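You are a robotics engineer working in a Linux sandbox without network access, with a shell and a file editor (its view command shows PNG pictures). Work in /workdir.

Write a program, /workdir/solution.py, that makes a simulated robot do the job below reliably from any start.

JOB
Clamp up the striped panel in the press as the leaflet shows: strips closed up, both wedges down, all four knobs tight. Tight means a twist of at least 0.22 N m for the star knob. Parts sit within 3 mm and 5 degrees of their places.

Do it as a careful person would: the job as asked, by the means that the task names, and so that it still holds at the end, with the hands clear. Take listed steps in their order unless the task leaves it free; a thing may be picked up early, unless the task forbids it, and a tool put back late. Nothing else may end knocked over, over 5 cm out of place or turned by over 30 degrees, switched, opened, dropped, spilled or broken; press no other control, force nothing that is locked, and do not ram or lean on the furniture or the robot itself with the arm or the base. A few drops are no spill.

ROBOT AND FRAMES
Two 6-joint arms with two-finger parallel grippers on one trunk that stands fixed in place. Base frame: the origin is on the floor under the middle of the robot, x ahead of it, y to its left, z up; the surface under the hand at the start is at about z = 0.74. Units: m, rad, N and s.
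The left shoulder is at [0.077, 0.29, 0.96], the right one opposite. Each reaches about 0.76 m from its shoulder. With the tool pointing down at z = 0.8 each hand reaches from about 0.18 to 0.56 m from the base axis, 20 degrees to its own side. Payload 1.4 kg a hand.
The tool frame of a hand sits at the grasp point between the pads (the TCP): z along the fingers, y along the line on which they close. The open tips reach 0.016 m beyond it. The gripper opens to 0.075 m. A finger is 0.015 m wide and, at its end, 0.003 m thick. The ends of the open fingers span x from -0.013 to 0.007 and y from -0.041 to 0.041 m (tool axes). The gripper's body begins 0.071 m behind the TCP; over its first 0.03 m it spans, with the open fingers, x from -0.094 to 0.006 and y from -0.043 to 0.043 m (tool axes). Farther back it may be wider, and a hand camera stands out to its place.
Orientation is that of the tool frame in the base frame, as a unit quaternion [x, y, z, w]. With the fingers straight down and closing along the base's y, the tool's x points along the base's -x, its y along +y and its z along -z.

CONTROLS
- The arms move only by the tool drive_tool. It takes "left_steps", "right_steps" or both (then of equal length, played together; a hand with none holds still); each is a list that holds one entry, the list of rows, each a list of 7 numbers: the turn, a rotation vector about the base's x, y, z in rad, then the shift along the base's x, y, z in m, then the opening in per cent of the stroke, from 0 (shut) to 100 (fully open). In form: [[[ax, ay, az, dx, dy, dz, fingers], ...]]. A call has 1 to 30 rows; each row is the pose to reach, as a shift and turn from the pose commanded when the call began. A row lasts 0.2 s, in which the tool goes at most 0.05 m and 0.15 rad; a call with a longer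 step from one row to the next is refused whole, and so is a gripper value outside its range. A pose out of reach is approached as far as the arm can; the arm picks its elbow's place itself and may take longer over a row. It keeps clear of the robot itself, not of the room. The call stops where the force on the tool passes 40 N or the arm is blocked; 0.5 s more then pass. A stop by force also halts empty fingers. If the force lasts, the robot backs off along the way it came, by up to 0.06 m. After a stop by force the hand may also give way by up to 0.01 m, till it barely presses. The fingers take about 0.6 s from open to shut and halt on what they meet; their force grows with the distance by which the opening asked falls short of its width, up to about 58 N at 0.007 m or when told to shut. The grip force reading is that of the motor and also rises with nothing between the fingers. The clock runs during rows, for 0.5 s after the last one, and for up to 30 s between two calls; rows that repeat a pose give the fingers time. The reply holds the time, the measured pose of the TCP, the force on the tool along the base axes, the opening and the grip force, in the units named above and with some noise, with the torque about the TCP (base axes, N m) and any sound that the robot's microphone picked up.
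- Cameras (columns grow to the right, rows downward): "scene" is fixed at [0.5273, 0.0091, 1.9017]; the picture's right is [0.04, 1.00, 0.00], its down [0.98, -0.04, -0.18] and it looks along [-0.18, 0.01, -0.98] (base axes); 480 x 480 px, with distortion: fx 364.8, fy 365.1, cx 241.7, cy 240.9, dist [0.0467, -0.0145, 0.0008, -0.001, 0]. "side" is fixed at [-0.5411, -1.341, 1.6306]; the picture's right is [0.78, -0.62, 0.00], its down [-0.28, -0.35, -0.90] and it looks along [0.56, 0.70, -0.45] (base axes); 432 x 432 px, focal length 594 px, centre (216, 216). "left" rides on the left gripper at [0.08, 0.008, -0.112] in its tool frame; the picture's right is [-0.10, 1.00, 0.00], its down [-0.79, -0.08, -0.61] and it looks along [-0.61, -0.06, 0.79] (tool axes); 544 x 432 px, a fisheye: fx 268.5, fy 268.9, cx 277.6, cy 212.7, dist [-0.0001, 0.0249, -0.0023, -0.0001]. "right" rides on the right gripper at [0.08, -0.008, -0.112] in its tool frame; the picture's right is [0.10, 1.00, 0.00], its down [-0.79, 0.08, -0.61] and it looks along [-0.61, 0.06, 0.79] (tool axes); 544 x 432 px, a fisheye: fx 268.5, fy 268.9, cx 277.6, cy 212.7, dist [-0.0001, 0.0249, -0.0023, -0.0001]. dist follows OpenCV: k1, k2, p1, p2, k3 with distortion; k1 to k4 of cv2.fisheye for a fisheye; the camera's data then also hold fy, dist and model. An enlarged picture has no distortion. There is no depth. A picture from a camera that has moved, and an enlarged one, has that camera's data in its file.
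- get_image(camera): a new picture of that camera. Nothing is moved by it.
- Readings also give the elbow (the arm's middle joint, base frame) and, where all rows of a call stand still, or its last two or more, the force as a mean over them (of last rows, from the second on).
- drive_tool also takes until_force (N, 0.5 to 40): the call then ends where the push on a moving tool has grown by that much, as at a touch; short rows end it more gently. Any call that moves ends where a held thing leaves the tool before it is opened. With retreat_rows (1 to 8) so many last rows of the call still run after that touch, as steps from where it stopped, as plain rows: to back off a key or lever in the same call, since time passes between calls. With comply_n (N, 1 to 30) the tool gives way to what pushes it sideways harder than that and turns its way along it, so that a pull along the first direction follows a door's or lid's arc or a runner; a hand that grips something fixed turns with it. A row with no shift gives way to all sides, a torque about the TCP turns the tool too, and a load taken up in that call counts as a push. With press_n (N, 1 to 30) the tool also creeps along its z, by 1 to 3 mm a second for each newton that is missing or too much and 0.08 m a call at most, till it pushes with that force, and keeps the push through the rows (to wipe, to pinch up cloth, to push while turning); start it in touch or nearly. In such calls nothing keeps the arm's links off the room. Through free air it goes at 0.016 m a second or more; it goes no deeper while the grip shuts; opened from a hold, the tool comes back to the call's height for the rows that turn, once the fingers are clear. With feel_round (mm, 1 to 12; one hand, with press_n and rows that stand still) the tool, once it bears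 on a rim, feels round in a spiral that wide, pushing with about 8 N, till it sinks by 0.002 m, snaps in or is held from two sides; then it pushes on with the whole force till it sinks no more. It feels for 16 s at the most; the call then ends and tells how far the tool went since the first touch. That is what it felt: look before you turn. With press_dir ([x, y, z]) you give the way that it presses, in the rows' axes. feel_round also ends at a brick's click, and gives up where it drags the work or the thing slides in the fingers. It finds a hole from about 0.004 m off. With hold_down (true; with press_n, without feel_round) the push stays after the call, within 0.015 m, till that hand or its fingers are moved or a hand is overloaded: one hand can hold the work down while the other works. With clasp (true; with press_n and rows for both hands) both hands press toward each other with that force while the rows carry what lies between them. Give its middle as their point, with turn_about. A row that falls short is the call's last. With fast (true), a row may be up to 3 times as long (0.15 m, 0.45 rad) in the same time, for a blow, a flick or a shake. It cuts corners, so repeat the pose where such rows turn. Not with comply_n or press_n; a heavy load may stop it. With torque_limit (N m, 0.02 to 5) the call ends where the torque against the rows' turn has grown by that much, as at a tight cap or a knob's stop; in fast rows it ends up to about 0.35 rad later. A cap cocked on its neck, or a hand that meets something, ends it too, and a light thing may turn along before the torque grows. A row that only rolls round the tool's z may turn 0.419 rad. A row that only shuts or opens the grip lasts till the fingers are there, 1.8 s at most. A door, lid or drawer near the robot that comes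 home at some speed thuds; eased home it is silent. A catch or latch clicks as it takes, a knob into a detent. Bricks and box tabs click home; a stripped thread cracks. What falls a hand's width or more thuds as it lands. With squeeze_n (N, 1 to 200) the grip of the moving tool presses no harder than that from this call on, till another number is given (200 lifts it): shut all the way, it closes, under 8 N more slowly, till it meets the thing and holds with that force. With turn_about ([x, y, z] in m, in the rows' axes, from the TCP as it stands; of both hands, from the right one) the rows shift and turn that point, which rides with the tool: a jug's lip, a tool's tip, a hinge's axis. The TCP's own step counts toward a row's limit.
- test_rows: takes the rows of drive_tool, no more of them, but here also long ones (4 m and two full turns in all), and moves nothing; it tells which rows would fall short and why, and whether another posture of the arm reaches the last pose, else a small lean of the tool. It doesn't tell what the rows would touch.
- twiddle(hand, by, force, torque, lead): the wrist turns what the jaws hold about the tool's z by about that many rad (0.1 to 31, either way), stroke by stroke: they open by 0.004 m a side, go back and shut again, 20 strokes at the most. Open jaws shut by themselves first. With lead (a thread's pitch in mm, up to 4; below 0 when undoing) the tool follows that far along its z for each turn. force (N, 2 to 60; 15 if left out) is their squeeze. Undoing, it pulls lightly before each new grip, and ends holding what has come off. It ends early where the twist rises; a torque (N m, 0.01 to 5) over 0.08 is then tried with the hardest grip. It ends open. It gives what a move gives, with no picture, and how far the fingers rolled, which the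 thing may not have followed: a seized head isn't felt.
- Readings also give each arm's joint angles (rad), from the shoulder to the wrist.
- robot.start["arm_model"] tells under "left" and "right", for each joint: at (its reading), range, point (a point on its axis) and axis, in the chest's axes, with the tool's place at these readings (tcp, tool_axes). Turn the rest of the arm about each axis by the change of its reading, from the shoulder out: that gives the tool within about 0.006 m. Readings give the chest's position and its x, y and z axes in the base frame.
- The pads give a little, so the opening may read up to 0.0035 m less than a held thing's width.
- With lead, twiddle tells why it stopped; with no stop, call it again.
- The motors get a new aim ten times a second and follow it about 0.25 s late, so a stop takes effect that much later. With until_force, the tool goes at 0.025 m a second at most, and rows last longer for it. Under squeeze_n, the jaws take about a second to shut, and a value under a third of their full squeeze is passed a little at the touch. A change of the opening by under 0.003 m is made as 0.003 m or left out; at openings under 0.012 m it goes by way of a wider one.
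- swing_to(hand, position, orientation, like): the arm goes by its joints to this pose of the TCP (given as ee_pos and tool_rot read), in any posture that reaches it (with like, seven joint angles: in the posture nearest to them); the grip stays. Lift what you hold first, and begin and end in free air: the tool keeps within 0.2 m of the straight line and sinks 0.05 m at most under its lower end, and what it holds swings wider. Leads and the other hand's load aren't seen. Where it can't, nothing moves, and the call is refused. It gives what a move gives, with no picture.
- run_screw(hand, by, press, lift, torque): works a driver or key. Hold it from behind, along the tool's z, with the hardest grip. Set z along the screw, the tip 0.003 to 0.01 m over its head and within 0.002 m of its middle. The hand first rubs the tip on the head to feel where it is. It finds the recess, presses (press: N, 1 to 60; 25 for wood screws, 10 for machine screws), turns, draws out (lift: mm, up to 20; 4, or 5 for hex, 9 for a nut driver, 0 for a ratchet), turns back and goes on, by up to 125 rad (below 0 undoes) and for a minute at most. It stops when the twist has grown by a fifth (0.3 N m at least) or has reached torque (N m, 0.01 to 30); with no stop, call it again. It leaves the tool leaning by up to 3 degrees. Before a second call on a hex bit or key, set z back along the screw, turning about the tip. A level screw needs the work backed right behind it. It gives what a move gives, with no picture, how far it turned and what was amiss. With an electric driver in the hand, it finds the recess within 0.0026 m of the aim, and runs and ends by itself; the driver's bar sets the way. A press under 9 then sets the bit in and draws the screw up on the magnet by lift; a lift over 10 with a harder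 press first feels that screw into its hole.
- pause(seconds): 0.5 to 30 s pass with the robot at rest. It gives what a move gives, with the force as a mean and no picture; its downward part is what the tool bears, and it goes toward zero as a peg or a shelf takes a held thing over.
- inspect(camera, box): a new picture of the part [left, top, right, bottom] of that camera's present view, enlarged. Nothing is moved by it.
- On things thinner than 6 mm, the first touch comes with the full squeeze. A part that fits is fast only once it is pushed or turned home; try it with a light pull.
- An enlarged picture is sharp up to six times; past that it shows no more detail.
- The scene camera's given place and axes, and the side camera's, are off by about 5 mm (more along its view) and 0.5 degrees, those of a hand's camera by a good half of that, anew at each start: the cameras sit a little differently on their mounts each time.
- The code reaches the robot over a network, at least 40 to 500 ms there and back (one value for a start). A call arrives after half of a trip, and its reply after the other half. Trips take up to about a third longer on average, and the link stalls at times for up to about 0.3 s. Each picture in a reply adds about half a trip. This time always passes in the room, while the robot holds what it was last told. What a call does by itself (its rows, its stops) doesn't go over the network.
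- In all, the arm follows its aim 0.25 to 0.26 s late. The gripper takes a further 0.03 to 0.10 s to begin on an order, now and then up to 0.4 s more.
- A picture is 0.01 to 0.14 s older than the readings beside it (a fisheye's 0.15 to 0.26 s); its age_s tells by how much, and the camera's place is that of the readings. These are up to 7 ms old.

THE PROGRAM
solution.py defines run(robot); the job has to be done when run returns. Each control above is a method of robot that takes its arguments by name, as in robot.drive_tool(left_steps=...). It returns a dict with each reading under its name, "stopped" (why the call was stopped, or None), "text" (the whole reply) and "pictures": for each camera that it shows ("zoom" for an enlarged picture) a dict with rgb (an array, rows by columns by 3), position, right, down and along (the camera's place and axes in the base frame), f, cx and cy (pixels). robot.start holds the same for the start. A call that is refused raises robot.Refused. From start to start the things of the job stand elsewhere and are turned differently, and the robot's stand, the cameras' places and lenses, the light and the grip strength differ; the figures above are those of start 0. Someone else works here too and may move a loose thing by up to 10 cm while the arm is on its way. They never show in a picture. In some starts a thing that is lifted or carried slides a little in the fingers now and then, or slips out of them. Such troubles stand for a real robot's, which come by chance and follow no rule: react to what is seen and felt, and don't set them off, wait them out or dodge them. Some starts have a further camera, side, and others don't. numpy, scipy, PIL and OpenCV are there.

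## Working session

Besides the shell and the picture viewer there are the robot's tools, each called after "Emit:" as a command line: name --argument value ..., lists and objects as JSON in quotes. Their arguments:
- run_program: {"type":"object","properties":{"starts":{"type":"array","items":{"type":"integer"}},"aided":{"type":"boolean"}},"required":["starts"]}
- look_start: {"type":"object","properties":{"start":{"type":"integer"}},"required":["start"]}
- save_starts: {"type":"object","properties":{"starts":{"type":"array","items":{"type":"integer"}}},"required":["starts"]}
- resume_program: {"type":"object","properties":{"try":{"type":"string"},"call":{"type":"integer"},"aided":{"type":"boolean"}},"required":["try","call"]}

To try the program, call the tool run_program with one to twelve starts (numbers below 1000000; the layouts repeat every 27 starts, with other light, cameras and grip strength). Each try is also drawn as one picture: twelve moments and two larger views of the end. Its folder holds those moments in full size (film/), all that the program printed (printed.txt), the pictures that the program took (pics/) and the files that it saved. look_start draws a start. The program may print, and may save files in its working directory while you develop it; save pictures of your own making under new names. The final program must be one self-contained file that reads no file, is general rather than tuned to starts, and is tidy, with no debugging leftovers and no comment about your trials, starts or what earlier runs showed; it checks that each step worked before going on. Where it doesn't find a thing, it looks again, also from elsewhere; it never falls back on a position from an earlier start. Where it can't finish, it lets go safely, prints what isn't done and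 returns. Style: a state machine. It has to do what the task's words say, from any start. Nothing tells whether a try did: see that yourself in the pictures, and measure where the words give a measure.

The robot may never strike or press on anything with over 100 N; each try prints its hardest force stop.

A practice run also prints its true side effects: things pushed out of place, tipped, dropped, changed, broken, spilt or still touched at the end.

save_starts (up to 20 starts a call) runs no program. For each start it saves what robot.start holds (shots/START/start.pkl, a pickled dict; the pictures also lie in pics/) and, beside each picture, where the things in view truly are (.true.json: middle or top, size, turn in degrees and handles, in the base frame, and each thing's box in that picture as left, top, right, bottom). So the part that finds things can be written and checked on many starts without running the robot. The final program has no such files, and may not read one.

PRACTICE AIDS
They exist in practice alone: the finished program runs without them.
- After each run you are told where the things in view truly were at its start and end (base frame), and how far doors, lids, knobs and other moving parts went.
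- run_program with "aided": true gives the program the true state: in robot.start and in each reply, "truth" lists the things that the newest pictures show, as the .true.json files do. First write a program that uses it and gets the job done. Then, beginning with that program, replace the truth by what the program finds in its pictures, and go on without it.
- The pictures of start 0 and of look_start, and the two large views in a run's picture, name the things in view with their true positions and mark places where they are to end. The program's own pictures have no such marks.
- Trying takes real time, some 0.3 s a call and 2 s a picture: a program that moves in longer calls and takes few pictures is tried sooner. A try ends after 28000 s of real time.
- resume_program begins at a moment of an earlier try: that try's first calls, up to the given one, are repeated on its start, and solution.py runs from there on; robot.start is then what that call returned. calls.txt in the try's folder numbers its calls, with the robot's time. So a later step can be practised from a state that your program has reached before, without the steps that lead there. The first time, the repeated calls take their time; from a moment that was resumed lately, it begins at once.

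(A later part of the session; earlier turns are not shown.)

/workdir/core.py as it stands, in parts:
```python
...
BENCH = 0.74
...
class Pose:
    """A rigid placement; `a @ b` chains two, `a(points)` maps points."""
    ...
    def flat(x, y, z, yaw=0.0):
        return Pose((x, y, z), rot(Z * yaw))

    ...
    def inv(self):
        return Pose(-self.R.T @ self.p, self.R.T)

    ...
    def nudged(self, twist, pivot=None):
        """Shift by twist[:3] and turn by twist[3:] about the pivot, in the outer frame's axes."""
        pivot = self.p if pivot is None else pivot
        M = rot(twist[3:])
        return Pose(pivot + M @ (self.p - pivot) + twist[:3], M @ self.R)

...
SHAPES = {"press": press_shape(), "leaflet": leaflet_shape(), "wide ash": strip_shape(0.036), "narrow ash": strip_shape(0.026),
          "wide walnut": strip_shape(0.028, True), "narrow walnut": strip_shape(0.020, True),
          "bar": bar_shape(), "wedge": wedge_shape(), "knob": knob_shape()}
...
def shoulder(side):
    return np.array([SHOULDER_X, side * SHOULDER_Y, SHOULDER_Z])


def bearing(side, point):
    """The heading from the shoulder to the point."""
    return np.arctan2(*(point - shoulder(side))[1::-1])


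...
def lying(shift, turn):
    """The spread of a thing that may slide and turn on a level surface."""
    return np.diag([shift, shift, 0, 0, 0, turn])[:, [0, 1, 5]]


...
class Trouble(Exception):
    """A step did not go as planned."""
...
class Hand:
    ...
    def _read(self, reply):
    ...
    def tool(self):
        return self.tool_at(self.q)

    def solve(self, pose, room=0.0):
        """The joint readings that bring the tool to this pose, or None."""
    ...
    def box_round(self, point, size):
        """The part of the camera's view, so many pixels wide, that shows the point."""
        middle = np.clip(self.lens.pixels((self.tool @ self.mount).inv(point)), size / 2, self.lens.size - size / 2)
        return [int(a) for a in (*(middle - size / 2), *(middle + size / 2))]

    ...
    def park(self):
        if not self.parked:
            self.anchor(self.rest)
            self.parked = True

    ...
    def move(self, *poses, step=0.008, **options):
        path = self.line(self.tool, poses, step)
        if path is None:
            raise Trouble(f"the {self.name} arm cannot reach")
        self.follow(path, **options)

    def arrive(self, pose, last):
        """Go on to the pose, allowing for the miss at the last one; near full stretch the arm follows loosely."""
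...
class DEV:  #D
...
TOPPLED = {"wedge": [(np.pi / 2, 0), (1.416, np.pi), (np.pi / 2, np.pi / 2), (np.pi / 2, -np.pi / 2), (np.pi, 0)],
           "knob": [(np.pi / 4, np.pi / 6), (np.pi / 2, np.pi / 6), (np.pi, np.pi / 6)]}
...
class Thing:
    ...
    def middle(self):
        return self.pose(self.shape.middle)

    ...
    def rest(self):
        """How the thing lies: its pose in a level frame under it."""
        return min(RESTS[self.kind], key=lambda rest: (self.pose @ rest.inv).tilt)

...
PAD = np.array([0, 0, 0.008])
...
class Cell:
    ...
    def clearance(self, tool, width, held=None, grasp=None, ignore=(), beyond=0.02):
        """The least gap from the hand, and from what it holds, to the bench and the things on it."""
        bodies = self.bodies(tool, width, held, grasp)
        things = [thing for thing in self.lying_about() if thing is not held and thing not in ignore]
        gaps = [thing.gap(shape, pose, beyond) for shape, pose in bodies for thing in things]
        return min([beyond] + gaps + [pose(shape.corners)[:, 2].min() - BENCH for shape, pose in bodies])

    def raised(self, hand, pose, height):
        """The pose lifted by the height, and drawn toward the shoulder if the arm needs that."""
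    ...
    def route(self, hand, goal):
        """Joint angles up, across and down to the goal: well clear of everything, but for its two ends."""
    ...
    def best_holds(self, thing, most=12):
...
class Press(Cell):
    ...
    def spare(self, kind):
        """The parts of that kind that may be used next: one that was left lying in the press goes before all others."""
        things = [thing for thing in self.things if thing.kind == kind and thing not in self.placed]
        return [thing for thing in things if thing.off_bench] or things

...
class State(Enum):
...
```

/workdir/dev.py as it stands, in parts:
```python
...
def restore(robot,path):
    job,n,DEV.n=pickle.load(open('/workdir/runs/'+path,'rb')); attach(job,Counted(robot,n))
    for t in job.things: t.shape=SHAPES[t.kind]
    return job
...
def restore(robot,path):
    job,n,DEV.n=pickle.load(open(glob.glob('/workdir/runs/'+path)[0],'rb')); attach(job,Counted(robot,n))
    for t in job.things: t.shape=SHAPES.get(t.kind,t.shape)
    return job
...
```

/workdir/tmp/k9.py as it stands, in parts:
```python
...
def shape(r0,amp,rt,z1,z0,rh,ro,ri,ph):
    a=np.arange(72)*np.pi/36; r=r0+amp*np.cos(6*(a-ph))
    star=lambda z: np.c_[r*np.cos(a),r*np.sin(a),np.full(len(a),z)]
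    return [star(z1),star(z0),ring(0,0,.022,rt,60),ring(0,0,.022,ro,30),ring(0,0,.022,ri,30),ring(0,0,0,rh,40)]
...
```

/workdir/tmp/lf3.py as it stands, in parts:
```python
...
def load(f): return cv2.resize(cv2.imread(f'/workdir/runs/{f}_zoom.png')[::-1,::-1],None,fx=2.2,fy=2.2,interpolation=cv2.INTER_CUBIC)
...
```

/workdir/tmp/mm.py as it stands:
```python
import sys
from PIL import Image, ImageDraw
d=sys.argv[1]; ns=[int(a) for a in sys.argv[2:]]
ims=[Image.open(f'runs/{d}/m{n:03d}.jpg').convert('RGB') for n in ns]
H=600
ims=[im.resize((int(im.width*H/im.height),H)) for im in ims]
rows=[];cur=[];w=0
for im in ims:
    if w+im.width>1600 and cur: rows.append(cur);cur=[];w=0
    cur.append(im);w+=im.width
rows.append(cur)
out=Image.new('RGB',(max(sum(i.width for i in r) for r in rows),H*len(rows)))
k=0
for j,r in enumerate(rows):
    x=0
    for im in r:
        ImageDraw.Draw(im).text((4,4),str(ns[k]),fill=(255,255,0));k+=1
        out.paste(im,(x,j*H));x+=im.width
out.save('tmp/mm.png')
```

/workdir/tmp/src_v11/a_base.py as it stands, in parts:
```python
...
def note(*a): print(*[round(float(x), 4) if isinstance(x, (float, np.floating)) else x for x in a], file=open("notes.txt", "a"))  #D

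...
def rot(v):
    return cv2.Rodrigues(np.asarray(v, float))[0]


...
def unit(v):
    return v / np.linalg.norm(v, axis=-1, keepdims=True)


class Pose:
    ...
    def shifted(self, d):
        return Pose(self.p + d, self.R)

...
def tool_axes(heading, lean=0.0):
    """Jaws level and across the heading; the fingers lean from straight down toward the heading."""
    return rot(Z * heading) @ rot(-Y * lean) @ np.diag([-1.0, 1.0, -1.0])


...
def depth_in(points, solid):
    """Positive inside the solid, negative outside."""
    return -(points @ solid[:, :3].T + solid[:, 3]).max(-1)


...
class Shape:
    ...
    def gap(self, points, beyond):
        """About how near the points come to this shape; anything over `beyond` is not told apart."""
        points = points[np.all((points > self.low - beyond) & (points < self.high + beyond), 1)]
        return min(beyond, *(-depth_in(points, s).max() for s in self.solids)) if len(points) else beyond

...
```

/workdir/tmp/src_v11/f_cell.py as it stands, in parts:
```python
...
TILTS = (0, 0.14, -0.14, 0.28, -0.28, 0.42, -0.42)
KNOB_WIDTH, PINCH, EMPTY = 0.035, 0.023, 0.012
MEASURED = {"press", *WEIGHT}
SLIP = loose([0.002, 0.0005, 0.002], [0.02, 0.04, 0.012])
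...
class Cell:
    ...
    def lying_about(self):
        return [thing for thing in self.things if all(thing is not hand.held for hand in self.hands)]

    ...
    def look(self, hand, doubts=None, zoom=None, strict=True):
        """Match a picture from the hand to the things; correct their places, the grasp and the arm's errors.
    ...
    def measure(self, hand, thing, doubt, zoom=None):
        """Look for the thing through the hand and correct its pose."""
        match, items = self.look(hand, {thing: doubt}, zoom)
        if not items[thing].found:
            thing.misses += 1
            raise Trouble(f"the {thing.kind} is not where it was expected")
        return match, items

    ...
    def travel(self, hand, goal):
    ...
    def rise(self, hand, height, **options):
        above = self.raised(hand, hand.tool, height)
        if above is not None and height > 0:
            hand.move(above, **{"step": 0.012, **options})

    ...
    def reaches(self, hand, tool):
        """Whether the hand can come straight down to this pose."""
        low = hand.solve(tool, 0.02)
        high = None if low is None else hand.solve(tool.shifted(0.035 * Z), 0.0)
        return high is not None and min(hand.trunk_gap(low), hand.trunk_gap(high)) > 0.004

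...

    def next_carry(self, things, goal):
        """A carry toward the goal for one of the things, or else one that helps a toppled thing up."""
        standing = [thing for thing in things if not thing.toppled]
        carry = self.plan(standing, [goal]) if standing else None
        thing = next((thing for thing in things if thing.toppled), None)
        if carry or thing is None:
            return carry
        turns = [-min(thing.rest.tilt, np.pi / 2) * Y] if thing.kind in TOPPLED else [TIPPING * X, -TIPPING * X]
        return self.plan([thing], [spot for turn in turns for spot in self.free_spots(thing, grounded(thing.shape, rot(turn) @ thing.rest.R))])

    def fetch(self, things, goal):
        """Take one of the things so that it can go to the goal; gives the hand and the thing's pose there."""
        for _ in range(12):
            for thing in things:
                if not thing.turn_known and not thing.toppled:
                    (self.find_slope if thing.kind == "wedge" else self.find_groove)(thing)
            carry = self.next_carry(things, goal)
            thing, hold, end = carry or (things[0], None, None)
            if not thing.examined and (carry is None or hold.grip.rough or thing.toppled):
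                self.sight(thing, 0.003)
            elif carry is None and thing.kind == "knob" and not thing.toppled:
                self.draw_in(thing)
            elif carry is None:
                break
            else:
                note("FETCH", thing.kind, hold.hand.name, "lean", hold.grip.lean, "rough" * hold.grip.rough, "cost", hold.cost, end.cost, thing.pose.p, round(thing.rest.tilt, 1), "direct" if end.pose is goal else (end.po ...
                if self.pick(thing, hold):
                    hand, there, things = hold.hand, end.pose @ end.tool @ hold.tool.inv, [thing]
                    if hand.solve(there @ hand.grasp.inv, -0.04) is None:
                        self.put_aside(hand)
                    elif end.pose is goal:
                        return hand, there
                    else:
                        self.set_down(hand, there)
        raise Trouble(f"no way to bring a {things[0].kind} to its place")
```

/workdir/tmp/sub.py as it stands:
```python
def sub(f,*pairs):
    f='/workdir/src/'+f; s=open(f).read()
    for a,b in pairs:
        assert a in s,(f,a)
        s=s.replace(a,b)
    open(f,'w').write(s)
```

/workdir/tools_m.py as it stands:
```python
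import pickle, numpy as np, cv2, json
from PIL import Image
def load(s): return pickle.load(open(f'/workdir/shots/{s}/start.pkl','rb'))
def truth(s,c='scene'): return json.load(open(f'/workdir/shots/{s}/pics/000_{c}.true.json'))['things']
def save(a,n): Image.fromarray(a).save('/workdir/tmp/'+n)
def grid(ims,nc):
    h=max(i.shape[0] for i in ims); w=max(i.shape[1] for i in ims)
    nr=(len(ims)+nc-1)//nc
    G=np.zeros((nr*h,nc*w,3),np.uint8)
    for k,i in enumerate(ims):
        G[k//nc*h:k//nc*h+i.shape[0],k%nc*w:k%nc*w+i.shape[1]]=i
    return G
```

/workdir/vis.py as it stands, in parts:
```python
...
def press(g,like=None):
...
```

```bash
cd /workdir; cat > tmp/far1.py <<'E'
import sys; sys.path.insert(0,'/workdir')
from dev import *
import core
core.note=lambda *a:None
job,n,_=pickle.load(open('/workdir/runs/068_start448/ck_468.pkl','rb'))
for t in job.things: t.shape=SHAPES.get(t.kind,t.shape)
w=job.spare('wedge')[0]; print(w.pose.p,w.pose.yaw,job.press.pose.p,[ (t.kind,t.pose.p,t.pose.yaw) for t in job.things if t.kind=='leaflet'])
rng=np.random.default_rng(0); p0=w.pose
for k in range(10):
    w.pose=p0.nudged(np.r_[rng.normal(size=2)*.003,0,0,0,rng.normal()*.1])
    t0=time.time(); hs=job.best_holds(w)
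    if not hs: print('none'); continue
    h=hs[0]; hand=h.hand; tool=w.pose@h.taking
    print(k,len(hs),'lean',h.grip.lean,'cost',round(h.total,1),'open',round(h.opening,3),'pad',w.pose.inv(tool(PAD))*1e3,'q',hand.solve(tool),'clear',round(job.clearance(tool,h.opening,ignore=[w]),4),round(time.time()-t0,1))
    ok=[]
    for j in range(6):
        q0=hand.q.copy(); up=job.raised(hand,tool,0.025).nudged(np.r_[rng.normal(size=3)*.004,0,0,0]); q=hand.solve(up,-.1)
        if q is None: continue
        hand.q=q; hand.held,hand.grasp,hand.width=w,h.tool.inv,0.035
        try: job.route(hand,Pose.flat(.4,-.35,BENCH+.015,w.pose.yaw)@h.tool); ok.append(1)
        except Trouble: ok.append(0)
        except Exception as e: ok.append(str(e)[:20])
        hand.q,hand.held=q0,None
    print('   routes',ok)
E
python tmp/far1.py; grep -n "" runs/067_start448/calls.txt | sed -n '395,425p' | cut -d: -f2 | tr '\n' ';'
```

```text
[ 0.76 -0.15  0.74] -1.709846802593939 [ 0.57 -0.08  0.74] [('leaflet', array([ 0.82, -0.04,  0.74]), -0.025142136169948766)]
0 12 lean 1.05 cost 38.2 open 0.056 pad [ 2.54 -3.09 43.  ] q [ 0.14  1.38  0.67  0.08  1.19 -0.26] clear 0.0041 4.5
   routes [1, 1, 1, 1, 1, 1]
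1 12 lean 1.15 cost 36.6 open 0.056 pad [ 0.  0. 43.] q [ 0.12  1.41  0.69 -0.05  1.08 -0.26] clear 0.0032 4.0
   routes [1, 1, 1, 1, 1, 1]
2 12 lean 1.15 cost 40.1 open 0.056 pad [-0.  0. 43.] q [ 0.11  1.5   0.5   0.08  0.99 -0.32] clear 0.0032 4.3
   routes [1, 1, 1, 1, 1]
3 12 lean 1.11 cost 35.7 open 0.056 pad [ 0.  0. 43.] q [ 0.12  1.42  0.63  0.05  1.06 -0.3 ] clear 0.0033 4.0
   routes [1, 1, 1, 1, 1, 1]
4 12 lean 1.11 cost 38.3 open 0.051 pad [ 0.  0. 43.] q [ 0.12  1.39  0.7   0.01  1.08 -0.29] clear 0.0028 4.3
   routes [1, 1, 1, 1, 1, 1]
5 12 lean 1.05 cost 33.7 open 0.056 pad [ 0.  0. 43.] q [ 0.14  1.37  0.68  0.07  1.19 -0.26] clear 0.0041 4.1
   routes [1, 1, 1, 1, 1, 1]
6 12 lean 1.05 cost 37.0 open 0.056 pad [ 0.  0. 43.] q [ 0.13  1.43  0.57  0.16  1.11 -0.31] clear 0.0036 4.2
   routes [1, 1, 1, 1, 1, 1]
7 12 lean 1.11 cost 35.9 open 0.051 pad [ 0.  0. 43.] q [ 0.12  1.38  0.71 -0.01  1.12 -0.26] clear 0.0029 3.7
   routes [1, 1, 1, 1, 1, 1]
8 12 lean 1.11 cost 40.5 open 0.048 pad [ 0.  0. 43.] q [ 0.13  1.43  0.61  0.04  1.13 -0.26] clear 0.0016 4.4
   routes [1, 1, 1, 1, 1, 1]
9 12 lean 1.11 cost 33.1 open 0.056 pad [ 0.  0. 43.] q [ 0.11  1.41  0.65  0.04  1.06 -0.31] clear 0.0035 3.3
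   routes [1, 1, 1, 1, 1, 1]
395 710.0 s pause;396 711.7 s drive_tool;397 712.8 s pause;398 713.9 s drive_tool;399 715.1 s pause;400 716.2 s pause;401 717.8 s drive_tool;402 719.0 s pause;403 720.3 s drive_tool;404 721.5 s pause;405 722.6 s pause;406 722.8 s get_image;407 723.0 s inspect;408 724.9 s drive_tool;409 726.6 s drive_tool;410 727.8 s pause;411 728.9 s pause;412 730.1 s pause;413 732.0 s drive_tool;414 732.9 s swing_to;415 735.4 s drive_tool;416 736.6 s pause;417 737.6 s drive_tool;418 738.8 s pause;419 745.6 s drive_tool;420 747.6 s drive_tool;421 748.5 s swing_to;422 748.7 s get_image;423 749.0 s inspect;424 749.2 s inspect;425 749.5 s inspect;
```

```bash
cd /workdir; sed -n 120,192p src/a_base.py; cd tmp; python - <<'E'
from sub import sub
sub('f_cell.py',('''    def next_carry(self, things, goal):''','''    def rake(self, thing):
        """Set the shut fingertips on a small part that no grip reaches, and drag it to where a hand has more room."""
        hand = min(self.hands, key=lambda hand: np.linalg.norm(thing.place - shoulder(hand.side)))
        others = [other for other in self.lying_about() if other is not thing]

        def awkward(way):
            """The part's distance from the shoulder after that shift, and more where the press lies in between."""
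            inward = (shoulder(hand.side) - thing.place - way) * [1, 1, 0]
            gaps = [self.press.gap(thing.shape, thing.pose.shifted(way + back * unit(inward)), 0.04) for back in np.arange(4) * 0.05]
            return np.linalg.norm(inward) - sum(gaps)

        def touch(aside, lean, roll):
            top = np.r_[thing.middle[:2], thing.pose(thing.shape.skin)[:, 2].max()]
            return Pose(top, tool_axes(bearing(hand.side, top) + aside, lean) @ rot(roll * Z)) @ Pose(-0.015 * Z)

        def free(way):
            poses = [thing.pose.shifted(k * way) for k in np.linspace(0.1, 1, 10)]
            least = min(0.004, *(other.gap(thing.shape, thing.pose, 0.01) - 0.001 for other in others))
            return (depth_in(poses[-1].p[None], self.survey.mat).min() > 0.04
                    and all(other.gap(thing.shape, pose, 0.01) > least for pose in poses for other in others))

        def fits(tool, way):
            tools = [tool.shifted(k * way) for k in np.linspace(0, 1, 7)]
            return all(self.reaches(hand, tool) and hand.solve(tool)[2] > 0.6 and self.clearance(tool, 0, ignore=[thing]) > 0.005 for tool in tools)

        ways = sorted((length * rot(k * np.pi / 12 * Z)[:, 0] for length in (0.03, 0.06, 0.09, 0.12) for k in range(24)), key=awkward)
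        stands = list(product((0, 0.25, -0.25, 0.5, -0.5), (0.6, 0.72, 0.84, 0.93, 1.05, 1.2), (np.pi / 2, -np.pi / 2)))
        way, stand = next(((way, stand) for way in ways if awkward(way) < awkward(0 * way) - 0.01 and free(way)
                           for stand in stands if fits(touch(*stand), way)), (None, None))
        if way is None:
            raise Trouble(f"no way to bring a {thing.kind} nearer")
        note("RAKE", way, stand, hand.solve(touch(*stand)), thing.pose.p, thing.rest.tilt)  #D
        hand.opening = 0
        self.travel(hand, touch(*stand).shifted(0.03 * Z))
        self.look(hand, {thing: lying(0.003, 0.1)}, hand.box_round(thing.middle, 180))
        tool, press = touch(*stand), np.r_[-RAKING * Z, 0, 0, 0]
        hand.move(tool.shifted(0.015 * Z))
        hand.arrive(tool.shifted(0.006 * Z), tool.shifted(0.015 * Z))
        hand.move(tool, step=0.003, force=press, learn=0)
        self.look(hand)  #D
        hand.move(tool.shifted(way), force=press, ramp=1, learn=0)
        self.look(hand)  #D
        thing.pose, thing.sighted, thing.examined = thing.pose.shifted(way), False, False
        thing.turn_known &= thing.kind != "wedge"
        self.rise(hand, 0.04)
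        self.measure(hand, thing, lying(0.008, 0.3))

    def next_carry(self, things, goal):'''),
('''            elif carry is None:
                break
''','''            elif carry is None and thing.kind in TOPPLED:
                self.rake(thing)
            elif carry is None:
                break
'''),
('''KNOB_WIDTH, PINCH, EMPTY = 0.035, 0.023, 0.012
''','''KNOB_WIDTH, PINCH, EMPTY, RAKING = 0.035, 0.023, 0.012, 2.0
'''))
E
cd ..; ./freeze.sh; cat > tmp/main_graft.py <<'E'
import sys; sys.path.insert(0,'/workdir/frozen'); import core; sys.path.insert(0,'/workdir')
from dev import *
def run(robot):
    DEV.halt=open('/workdir/tmp/halt.txt').read().split(); DEV.report=['DRIVE_WEDGES','SET_BAR','CHECK']
    path,n=open('/workdir/tmp/graft.txt').read().split()
    job=restore(robot,path); job.robot.n=int(n); job.troubles=[]
    for h in job.hands: h._read(robot.start); h.aim=h.motors.copy(); h.parked=False; h.park()
    with suppress(Halt): job.run(State.SURVEY)
E
cp tmp/main_graft.py solution.py; echo "068_start448/ck_468.pkl 659" > tmp/graft.txt; echo DRIVE_WEDGES > tmp/halt.txt
```

```text
    n = max(2, int(np.linalg.norm(d) / step))
    return a + np.outer((np.arange(n) + 0.5) / n, d), np.tile(unit(d), (n, 1))


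def loop_samples(points):
    return points, unit(np.roll(points, -1, 0) - np.roll(points, 1, 0))


class Shape:
    """Convex solids, and points with tangents on the edges that a camera can see; rims show only in outline."""

    def __init__(self, boxes=(), curves=(), studs=(), solids=(), rims=(), step=0.004):
        self.studs, self.rims = studs, rims
        self.solids = [faces(corners) for corners in boxes]
        parts = [self._real(*line_samples(c[a], c[b], step)) for c in boxes for a, b in BOX_EDGES] + list(curves)
        self.P, self.T = (np.concatenate(x) for x in zip(*parts))
        others = [post(x, y, r * 0.97, z0, z1) for x, y, r, z0, z1 in studs] + list(solids)
        self.solids += [faces(corners) for corners in others]
        self.pieces = list(boxes) + others
        self.corners = np.concatenate(self.pieces)
        self.skin = np.concatenate([self.corners, self.P] + [P for P, _ in rims])
        self.low, self.high = self.corners.min(0), self.corners.max(0)
        self.middle = (self.low + self.high) / 2
        self.radius = np.linalg.norm(self.corners - self.middle, axis=1).max()

    def _real(self, P, T):
        """Drop edge points that lie inside the union of the boxes or on a flat part of its skin."""
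        u = unit(np.cross(T, [0.36, 0.48, 0.8]))
        a = (np.arange(16) * np.pi / 8 + 0.1)[:, None, None]
        around = P + 3e-4 * (np.cos(a) * u + np.sin(a) * np.cross(T, u))
        filled = np.any([depth_in(around, s) > 0 for s in self.solids], 0).sum(0)
        keep = (np.abs(filled - 8) > 1) & (filled < 15)
        return P[keep], T[keep]

    def edges(self, eye):
        """The fixed edges and the outlines of the round studs as seen from the eye."""
        parts = [(self.P, self.T)]
        for P, T in self.rims:
            outline = ~self.hides(P, 2 * P - eye)
            parts.append((P[outline], T[outline]))
        for x, y, r, z0, z1 in self.studs:
            toward = np.arctan2(eye[1] - y, eye[0] - x)
            half = np.arccos(r / max(np.hypot(eye[0] - x, eye[1] - y), 1.01 * r))
            for a in (toward - half, toward + half):
                u, v = x + r * np.cos(a), y + r * np.sin(a)
                parts.append(line_samples((u, v, z0), (u, v, z1), 0.0025))
        return tuple(np.concatenate(x) for x in zip(*parts))

    def gap(self, points, beyond):
        """About how near the points come to this shape; anything over `beyond` is not told apart."""
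        points = points[np.all((points > self.low - beyond) & (points < self.high + beyond), 1)]
        return min(beyond, *(-depth_in(points, s).max() for s in self.solids)) if len(points) else beyond

    def hides(self, points, eye):
        """Which of the points this shape covers from the eye (all in its own frame)."""
        D = eye - points
        along = np.clip(((self.middle - points) * D).sum(1) / (D * D).sum(1), 0, 1)
        near = np.flatnonzero(np.linalg.norm(points + along[:, None] * D - self.middle, axis=1) < self.radius)
        covered = np.zeros(len(points), bool)
        for solid in self.solids if len(near) else ():
            if np.any(depth_in(eye, solid) > 0):
                continue
            height = points[near] @ solid[:, :3].T + solid[:, 3] + 1e-4
            slope = D[near] @ solid[:, :3].T
            slope[np.abs(slope) < 1e-12] = 1e-12
            t = -height / slope
            covered[near] |= np.where(slope < 0, t, 0).max(1).clip(0) < np.where(slope > 0, t, 1).min(1).clip(None, 1)
        return covered


def gap_between(shape, other, pose, beyond):
    """About how near another shape, at that pose in this one's frame, comes to it."""
    middle = pose(other.middle)
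```

Emit:
resume_program --try "067_start448" --call 659 --aided true

```text
start 448: the program ran to its end; ended at 2165 s after 267 calls; force stops 0; side effects: none; picture: runs/069_start448/film.png
truly, at the start (base frame, m): wide ash strip middle [0.534, 0.246, 0.749], turned 1.0 degrees; narrow walnut strip middle [0.635, 0.323, 0.749], turned 177.0 degrees; narrow ash strip middle [0.561, -0.282, 0.749], turned -3.0 degrees; wide walnut strip middle [0.507, -0.338, 0.749], turned 1.0 degrees; narrow ash strip middle [0.508, 0.189, 0.749], turned -3.0 degrees; narrow walnut strip middle [0.623, 0.115, 0.749], turned -175.0 degrees; wide ash strip middle [0.48, 0.398, 0.749], turned 180.0 degrees; press wedge middle [0.75, -0.149, 0.763], turned 171.0 degrees; oak clamping bar middle [0.578, -0.397, 0.75], turned -91.0 degrees; press wedge middle [0.395, -0.141, 0.763], turned 83.0 degrees; oak clamping bar middle [0.551, -0.461, 0.75], turned -93.0 degrees; star knob middle [0.705, -0.594, 0.751], turned 164.0 degrees; star knob middle [0.36, -0.244, 0.751], turned 104.0 degrees; star knob middle [0.45, -0.591, 0.751], turned 45.0 degrees; star knob middle [0.619, -0.553, 0.751], turned -5.0 degrees; model divider middle [0.445, -0.673, 0.8], turned -90.0 degrees
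truly, at the end (base frame, m): wide ash strip middle [0.653, -0.07, 0.781], turned -90.0 degrees; narrow walnut strip middle [0.625, -0.069, 0.781], turned 90.0 degrees; narrow ash strip middle [0.602, -0.07, 0.781], turned 90.0 degrees; wide walnut strip middle [0.575, -0.071, 0.781], turned 90.0 degrees; narrow ash strip middle [0.548, -0.07, 0.781], turned -90.0 degrees; narrow walnut strip middle [0.525, -0.07, 0.781], turned 90.0 degrees; wide ash strip middle [0.497, -0.07, 0.781], turned 90.0 degrees; press wedge middle [0.749, -0.139, 0.75], turned -146.0 degrees; oak clamping bar middle [0.578, -0.397, 0.75], turned -91.0 degrees; press wedge middle [0.465, -0.17, 0.799], turned -90.0 degrees; oak clamping bar middle [0.551, -0.461, 0.75], turned -93.0 degrees; star knob middle [0.705, -0.594, 0.751], turned 164.0 degrees; star knob middle [0.36, -0.244, 0.751], turned 104.0 degrees; star knob middle [0.45, -0.591, 0.751], turned 45.0 degrees; star knob middle [0.619, -0.553, 0.751], turned -5.0 degrees
recovering: no way to bring a wedge nearer
recovering: no way to bring a wedge nearer
recovering: no way to bring a wedge nearer
recovering: no way to bring a wedge nearer
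recovering: no way to bring a wedge nearer
recovering: no way to bring a wedge nearer
recovering: no way to bring a wedge nearer
recovering: no way to bring a wedge nearer
recovering: no way to bring a wedge nearer
not done: setting the wedges, pushing the wedges down, laying the bars, putting on the knobs, tightening the knobs, the last check (no way to bring a wedge nearer)
```

```bash
cd /workdir; grep -vE "guess|^move|still|^CALL" runs/069_start448/notes.txt | head -30 | cut -c1-200; ls runs/069_start448/*.pkl | head -5; cat > tmp/far2.py <<'E'
import sys; sys.path.insert(0,'/workdir')
from dev import *
import core
core.note=lambda *a:None
job,n,_=pickle.load(open(sys.argv[1],'rb'))
for t in job.things: t.shape=SHAPES.get(t.kind,t.shape)
w=job.spare('wedge')[0]; print(w.place,w.rest.tilt,job.press.pose.p)
hand=job.hands[1]; top=np.r_[w.middle[:2], w.pose(w.shape.skin)[:,2].max()]; print(top,hand.errors*1e3)
for roll in (0,0.8,-0.8,np.pi/2,-np.pi/2,1.9,-1.9):
  for aside in (-.25,0,.25,.5):
    row=[]
    for lean in (0.6,.72,.84,.93,1.05,1.2):
        tool=Pose(top, tool_axes(bearing(hand.side, top) + aside, lean) @ rot(roll * Z)) @ Pose(-0.015 * Z)
        q=hand.solve(tool,.02)
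        row.append('   --     ' if q is None else '%.2f %5.1f'%(q[2],1e3*job.clearance(tool,0,ignore=[w])))
    print('%.2f %.2f'%(roll,aside),' | '.join(row))
E
python tmp/far2.py $(ls runs/069_start448/ck_*.pkl | sed -n 3p)
```

```text
STATE SURVEY 661 1381.7
SURVEY [('press', 0), ('leaflet', 0), ('bar', 1.9), ('bar', 1.9), ('knob', 1.8), ('knob', 1.7), ('knob', 1.6), ('wedge', 1.5), ('knob', 1.3), ('stranger', 0), ('stranger', 0)]
MISSING [] TOPPLED
STATE SET_WEDGE 670 1381.7
  any rest wedge 0.9722 0.8578
look right agree 0.8666 cam [ 0.41 -0.05  0.44  0.48  2.    0.15] [('press', 191, 0.61, 0.0), ('wide ash', 140, 1.0, 1.0), ('narrow walnut', 123, 0.98, 0.82), ('narrow ash', 84, 0.98, 0.01), ('wide wa
  pic 87
TROUBLE no way to bring a wedge nearer
STATE RECOVER 676 1423.3
STATE SURVEY 679 1435.3
SURVEY [('press', 0), ('leaflet', 0), ('bar', 1.9), ('bar', 1.9), ('knob', 1.7), ('knob', 1.7), ('knob', 1.6), ('knob', 1.3), ('wedge', 1.3), ('stranger', 0), ('stranger', 0)]
MISSING [] TOPPLED
STATE SET_WEDGE 693 1446.2
  any rest wedge 0.9706 0.8383
look right agree 0.9092 cam [ 0.04  0.62  0.01  0.28  0.38 -0.02] [('press', 193, 0.83, 0.0), ('wide ash', 147, 0.95, 0.63), ('narrow walnut', 129, 0.91, 0.36), ('narrow ash', 88, 0.97, 0.01), ('wide 
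  pic 88
TROUBLE no way to bring a wedge nearer
STATE RECOVER 698 1485.8
STATE SURVEY 700 1485.8
SURVEY [('press', 0), ('leaflet', 0), ('bar', 1.9), ('bar', 1.9), ('knob', 1.7), ('knob', 1.7), ('knob', 1.7), ('knob', 1.3), ('wedge', 1.2), ('stranger', 0), ('stranger', 0)]
MISSING [] TOPPLED
STATE SET_WEDGE 712 1505.1
  any rest wedge 0.8182 0.4816
look right agree 0.9269 cam [-0.18  0.39 -0.13  0.31  0.57  0.25] [('press', 195, 0.84, 0.0), ('wide ash', 144, 0.99, 0.96), ('narrow walnut', 134, 0.94, 0.61), ('narrow ash', 92, 0.96, 0.0), ('wide w
  pic 89
TROUBLE no way to bring a wedge nearer
STATE RECOVER 717 1544.2
STATE SURVEY 719 1544.2
SURVEY [('press', 0), ('leaflet', 0), ('bar', 1.9), ('bar', 1.9), ('knob', 1.8), ('knob', 1.7), ('knob', 1.7), ('knob', 1.2), ('wedge', 1.0), ('stranger', 0), ('stranger', 0)]
MISSING [] TOPPLED
runs/069_start448/ck_661.pkl
runs/069_start448/ck_670.pkl
runs/069_start448/ck_676.pkl
runs/069_start448/ck_679.pkl
runs/069_start448/ck_693.pkl
[ 0.75 -0.14  0.74] 1.416 [ 0.57 -0.08  0.74]
[ 0.75 -0.14  0.77] [ -0.76   8.45   0.69  -2.28 -21.21   7.09   4.22  -7.46   0.89  -1.53 -16.99  -4.69   1.55   0.23   0.8   -7.68   0.59   0.47  -0.33  -0.91   0.14  -0.32   1.6    2.35  -2.37]
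0.00 -0.25    --      |    --      |    --      |    --      | 0.78  -6.1 | 1.01 -18.6
0.00 0.00    --      |    --      |    --      | 0.53 -10.5 | 0.88  -7.1 | 1.09 -18.6
0.00 0.25    --      |    --      |    --      |    --      | 0.82  -5.3 | 1.04 -18.6
0.00 0.50    --      |    --      |    --      |    --      | 0.52   0.8 | 0.84 -18.6
0.80 -0.25    --      |    --      |    --      | 0.72  -6.4 | 0.97  -6.8 | 1.13 -10.8
0.80 0.00    --      |    --      |    --      | 0.67  -9.9 | 0.93 -10.3 | 1.11 -14.0
0.80 0.25    --      |    --      |    --      |    --      | 0.73 -10.5 | 0.95 -15.8
0.80 0.50    --      |    --      |    --      |    --      |    --      | 0.53  -7.9
-0.80 -0.25    --      |    --      |    --      |    --      | 0.71  -9.2 | 0.92  -9.6
-0.80 0.00    --      |    --      |    --      | 0.69  -6.3 | 0.94  -5.5 | 1.11 -10.4
-0.80 0.25    --      |    --      |    --      | 0.77  -6.8 | 1.00  -9.7 | 1.15  -9.1
-0.80 0.50    --      |    --      |    --      | 0.66  -3.3 | 0.91  -5.9 | 1.07 -14.7
1.57 -0.25    --      |    --      | 0.82  -2.7 | 0.98  -7.1 | 1.12 -15.7 | 1.21 -18.8
1.57 0.00    --      |    --      | 0.71  -2.7 | 0.90  -7.3 | 1.05 -15.8 | 1.15 -19.0
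1.57 0.25    --      |    --      |    --      | 0.59  -7.6 | 0.82 -15.9 | 0.95 -18.1
1.57 0.50    --      |    --      |    --      |    --      |    --      |    --     
-1.57 -0.25    --      |    --      |    --      | 0.59  -7.3 | 0.82  -8.0 | 0.93 -13.8
-1.57 0.00    --      |    --      | 0.74  -4.2 | 0.92  -7.1 | 1.06 -15.3 | 1.15 -19.2
-1.57 0.25    --      | 0.50  -3.6 | 0.86 -10.5 | 1.01  -7.7 | 1.14 -15.7 | 1.22 -19.3
-1.57 0.50    --      |    --      | 0.79  -6.7 | 0.95  -7.8 | 1.08 -15.6 | 1.16 -19.4
1.90 -0.25    --      |    --      |    --      |    --      |    --      |    --     
1.90 0.00    --      | 0.48   0.0 | 0.85  -7.7 | 0.99 -14.6 | 1.10 -19.1 | 1.17 -19.3
1.90 0.25    --      |    --      | 0.48  -5.1 | 0.73 -10.0 | 0.89 -17.6 | 0.98 -19.1
1.90 0.50    --      |    --      |    --      |    --      |    --      | 0.45 -17.2
-1.90 -0.25    --      |    --      | 0.51  -9.2 | 0.74 -14.7 | 0.89 -16.7 | 0.97 -21.9
-1.90 0.00    --      | 0.55  -6.8 | 0.87 -12.6 | 1.00 -18.3 | 1.11 -19.4 | 1.17 -24.5
-1.90 0.25    --      |    --      |    --      |    --      |    --      |    --     
-1.90 0.50    --      |    --      |    --      |    --      |    --      |    --     
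```

```bash
cd /workdir/tmp; python - <<'E'
from sub import sub
s=open('/workdir/src/f_cell.py').read()
a=s.index('        def touch(aside, lean, roll):'); b=s.index('        note("RAKE"')
sub('f_cell.py',(s[a:b],'''        def free(way):
            poses = [thing.pose.shifted(k * way) for k in np.linspace(0.1, 1, 10)]
            least = min(0.004, *(other.gap(thing.shape, thing.pose, 0.01) - 0.001 for other in others))
            return (depth_in(poses[-1].p[None], self.survey.mat).min() > 0.04
                    and all(other.gap(thing.shape, pose, 0.01) > least for pose in poses for other in others))

        def touch(short, aside, lean, roll):
            heading = bearing(hand.side, thing.place) + aside
            top = np.r_[thing.middle[:2], thing.pose(thing.shape.skin)[:, 2].max()] - short * rot(heading * Z)[:, 0]
            return Pose(top, tool_axes(heading, lean) @ rot(roll * Z)) @ Pose(-0.015 * Z)

        def fits(tool, margin):
            return self.reaches(hand, tool) and hand.solve(tool)[2] > 0.65 and self.clearance(tool, 0, ignore=[thing]) > margin

        ways = (length * rot(k * np.pi / 12 * Z)[:, 0] for length in (0.03, 0.06, 0.09, 0.12) for k in range(24))
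        ways = sorted((way for way in ways if awkward(way) < awkward(0 * way) - 0.01 and free(way)), key=awkward)
        stands = list(product((0, 0.007), (0, 0.2, -0.2, 0.4, -0.4), np.arange(0.6, 1.25, 0.06), (np.pi / 2, -np.pi / 2)))
        way, stand = next(((way, stand) for margin in (0.005, 0.001, -0.003) for stand in stands if fits(touch(*stand), margin)
                           for way in ways[:8] if all(fits(touch(*stand).shifted(k * way), margin) for k in np.linspace(1, 0.1, 7))), (None, None))
        if way is None:
            raise Trouble(f"no way to bring a {thing.kind} nearer")
'''))
E
cd ..; ./freeze.sh; cp tmp/main_graft.py solution.py; cat > tmp/far3.py <<'E'
import sys; sys.path.insert(0,'/workdir')
from dev import *
import core
core.note=print
job,n,_=pickle.load(open(sys.argv[1],'rb'))
for t in job.things: t.shape=SHAPES.get(t.kind,t.shape)
w=job.spare('wedge')[0]
def stop(*a): raise KeyboardInterrupt
job.travel=stop
t0=time.time()
try: job.rake(w)
except KeyboardInterrupt: pass
print(time.time()-t0)
E
python tmp/far3.py runs/069_start448/ck_676.pkl
```

```text
RAKE [-0.   -0.12  0.  ] (0, -0.2, 0.7799999999999998, 1.5707963267948966) [0.21 1.39 0.65 0.33 1.72 1.7 ] [ 0.77 -0.16  0.75] 1.416
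0.8034732341766357
```

Emit:
resume_program --try "067_start448" --call 659 --aided true

```text
start 448: the program ran to its end; ended at 2280 s after 400 calls; force stops 0; side effects: none; picture: runs/070_start448/film.png
truly, at the start (base frame, m): wide ash strip middle [0.534, 0.246, 0.749], turned 1.0 degrees; narrow walnut strip middle [0.635, 0.323, 0.749], turned 177.0 degrees; narrow ash strip middle [0.561, -0.282, 0.749], turned -3.0 degrees; wide walnut strip middle [0.507, -0.338, 0.749], turned 1.0 degrees; narrow ash strip middle [0.508, 0.189, 0.749], turned -3.0 degrees; narrow walnut strip middle [0.623, 0.115, 0.749], turned -175.0 degrees; wide ash strip middle [0.48, 0.398, 0.749], turned 180.0 degrees; press wedge middle [0.75, -0.149, 0.763], turned 171.0 degrees; oak clamping bar middle [0.578, -0.397, 0.75], turned -91.0 degrees; press wedge middle [0.395, -0.141, 0.763], turned 83.0 degrees; oak clamping bar middle [0.551, -0.461, 0.75], turned -93.0 degrees; star knob middle [0.705, -0.594, 0.751], turned 164.0 degrees; star knob middle [0.36, -0.244, 0.751], turned 104.0 degrees; star knob middle [0.45, -0.591, 0.751], turned 45.0 degrees; star knob middle [0.619, -0.553, 0.751], turned -5.0 degrees; model divider middle [0.445, -0.673, 0.8], turned -90.0 degrees
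truly, at the end (base frame, m): wide ash strip middle [0.653, -0.07, 0.781], turned -90.0 degrees; narrow walnut strip middle [0.625, -0.069, 0.781], turned 90.0 degrees; narrow ash strip middle [0.602, -0.07, 0.781], turned 90.0 degrees; wide walnut strip middle [0.575, -0.071, 0.781], turned 90.0 degrees; narrow ash strip middle [0.548, -0.07, 0.781], turned -90.0 degrees; narrow walnut strip middle [0.525, -0.07, 0.781], turned 90.0 degrees; wide ash strip middle [0.497, -0.07, 0.781], turned 90.0 degrees; press wedge middle [0.747, -0.149, 0.75], turned -147.0 degrees; oak clamping bar middle [0.578, -0.397, 0.75], turned -91.0 degrees; press wedge middle [0.465, -0.17, 0.799], turned -90.0 degrees; oak clamping bar middle [0.551, -0.461, 0.75], turned -93.0 degrees; star knob middle [0.705, -0.594, 0.751], turned 164.0 degrees; star knob middle [0.36, -0.244, 0.751], turned 104.0 degrees; star knob middle [0.45, -0.591, 0.751], turned 45.0 degrees; star knob middle [0.619, -0.553, 0.751], turned -5.0 degrees
recovering: the wedge is not where it was expected
recovering: the wedge is not where it was expected
recovering: the wedge is not where it was expected
recovering: the wedge is not where it was expected
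recovering: the wedge is not where it was expected
recovering: the wedge is not where it was expected
recovering: the wedge is not where it was expected
recovering: the wedge is not where it was expected
recovering: the wedge is not where it was expected
not done: setting the wedges, pushing the wedges down, laying the bars, putting on the knobs, tightening the knobs, the last check (the wedge is not where it was expected)
```

```bash
cd /workdir; grep -vE "guess|still|^CALL" runs/070_start448/notes.txt | head -36 | cut -c1-200; python tmp/mm.py 070_start448 88 89 90 91
```

```text
STATE SURVEY 661 1381.6
SURVEY [('press', 0), ('leaflet', 0), ('bar', 1.9), ('bar', 1.9), ('knob', 1.7), ('knob', 1.7), ('knob', 1.5), ('wedge', 1.5), ('knob', 1.3), ('stranger', 0), ('stranger', 0)]
MISSING [] TOPPLED
STATE SET_WEDGE 670 1381.6
move right 26 dq [  1.69   1.15 -10.45   0.69   2.74   8.53] dp [2.29 1.6  3.36] F [ 1.1 -0.3  0.9] [0.01 0.05 0.01] w 0.0744
  any rest wedge 0.9211 0.671
look right agree 0.8607 cam [ 0.43 -0.08  0.2   0.56  0.87 -0.08] [('press', 189, 0.62, 0.0), ('wide ash', 145, 0.98, 0.94), ('narrow walnut', 123, 0.97, 0.49), ('narrow ash', 79, 0.97, 0.01), ('wide 
  pic 87
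RAKE [-0.   -0.12  0.  ] (0.007, -0.2, 0.7799999999999998, 1.5707963267948966) [0.21 1.33 0.76 0.28 1.72 1.7 ] [ 0.77 -0.16  0.75] 1.416
move right 22 dq [ 6.27 -1.41 -4.31  4.77 -0.71  0.22] dp [-0.71  4.41  1.92] F [-0.5 -0.4  1.6] [-0.04  0.08  0.03] w 0.0
look right agree 0.7543 cam [ 1.6  -0.36  0.07 -1.34  0.05 -1.54] [('press', 127, 0.49, 0.0), ('wide ash', 68, 1.0, 1.0), ('narrow walnut', 57, 1.0, 1.0), ('narrow ash', 33, 1.0, 1.0), ('wide walnut',
  pic 88
move right 3 dq [-1.63 -6.21 12.34 -7.13 -2.37 -2.43] dp [-0.62 -0.84  0.24] F [ 1.  -0.4  1.1] [-0.05  0.05  0.  ] w 0.0
move right 3 dq [-1.71  3.47 -8.47  7.64 -1.42 -2.27] dp [ 0.27 -0.88 -0.18] F [-5.1 -1.8  1.4] [-0.01  0.04  0.01] w 0.0
move right 2 dq [-0.8  -0.09  1.77 -4.63  3.39  4.11] dp [ 0.81 -1.02  0.22] F [6.4 0.7 1.6] [0.02 0.12 0.01] w 0.0
look right agree 0.8949 cam [0.16 0.64 0.62 1.22 0.15 1.21] [('press', 84, 0.79, 0.0), ('wide ash', 46, 1.0, 1.0), ('narrow walnut', 42, 1.0, 1.0), ('narrow ash', 26, 0.81, 0.31), ('wedge', 93, 0.91, 
  pic 89
move right 16 dq [ 2.1   9.55 15.04 19.14 11.12  0.79] dp [ -8.98  -0.44 -15.6 ] F [ 4.4  0.3 -1.1] [ 0.    0.02 -0.05] w 0.0
look right agree 0.9904 cam [-0.24 -0.73  0.09  0.48 -0.45  0.57] [('press', 40, 1.0, 0.0), ('wide ash', 13, 1.0, 1.0), ('bar', 23, 1.0, 1.0), ('wedge', 26, 1.0, 1.0)]
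  pic 90
move right 4 dq [ 0.14 10.35 -1.55  5.87  0.09 -1.67] dp [-2.39  0.07 -7.  ] F [ 9.7 -0.6 -2.7] [ 0.05  0.08 -0.01] w 0.0
  any rest wedge 0.1691 0.0002
  retry wedge 0.1691 0.0002
look right agree 0.6135 cam [-0.53 -0.19 -0.31  0.11  0.03  0.35] [('press', 59, 0.98, 0.0), ('wide ash', 18, 0.77, 0.44), ('bar', 60, 1.0, 1.0), ('bar', 23, 1.0, 1.0), ('wedge', 136, 0.17, 0.0)]
  pic 91
TROUBLE the wedge is not where it was expected
STATE RECOVER 692 1452.4
STATE SURVEY 695 1456.7
move left 3 dq [-2.11 -2.04 -2.1  -2.14 -2.25 -0.97] dp [0.06 0.89 0.65] F [0.3 2.7 3.2] [-0.05  0.05  0.  ] w 0.0746
move right 28 dq [ 2.61 -1.18 -8.98  4.34  1.43  1.77] dp [ 0.35 -0.82  2.22] F [ 1.1 -2.2  1.3] [ 0.04  0.   -0.03] w 0.0
SURVEY [('press', 0), ('leaflet', 0), ('bar', 1.9), ('bar', 1.9), ('knob', 1.7), ('knob', 1.7), ('knob', 1.5), ('wedge', 1.4), ('knob', 1.3), ('stranger', 0), ('stranger', 0)]
MISSING [] TOPPLED
STATE SET_WEDGE 708 1466.3
move right 26 dq [  1.58   2.98 -10.5    9.24   0.51   7.94] dp [0.6  1.44 0.85] F [1.  0.  1.3] [0.   0.06 0.04] w 0.0749
  any rest wedge 0.9706 0.8365
look right agree 0.9307 cam [ 0.01  0.36 -0.05  0.79  1.53  0.27] [('press', 187, 0.84, 0.0), ('wide ash', 141, 0.99, 0.96), ('narrow walnut', 125, 0.94, 0.59), ('narrow ash', 86, 0.97, 0.01), ('wide 
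```

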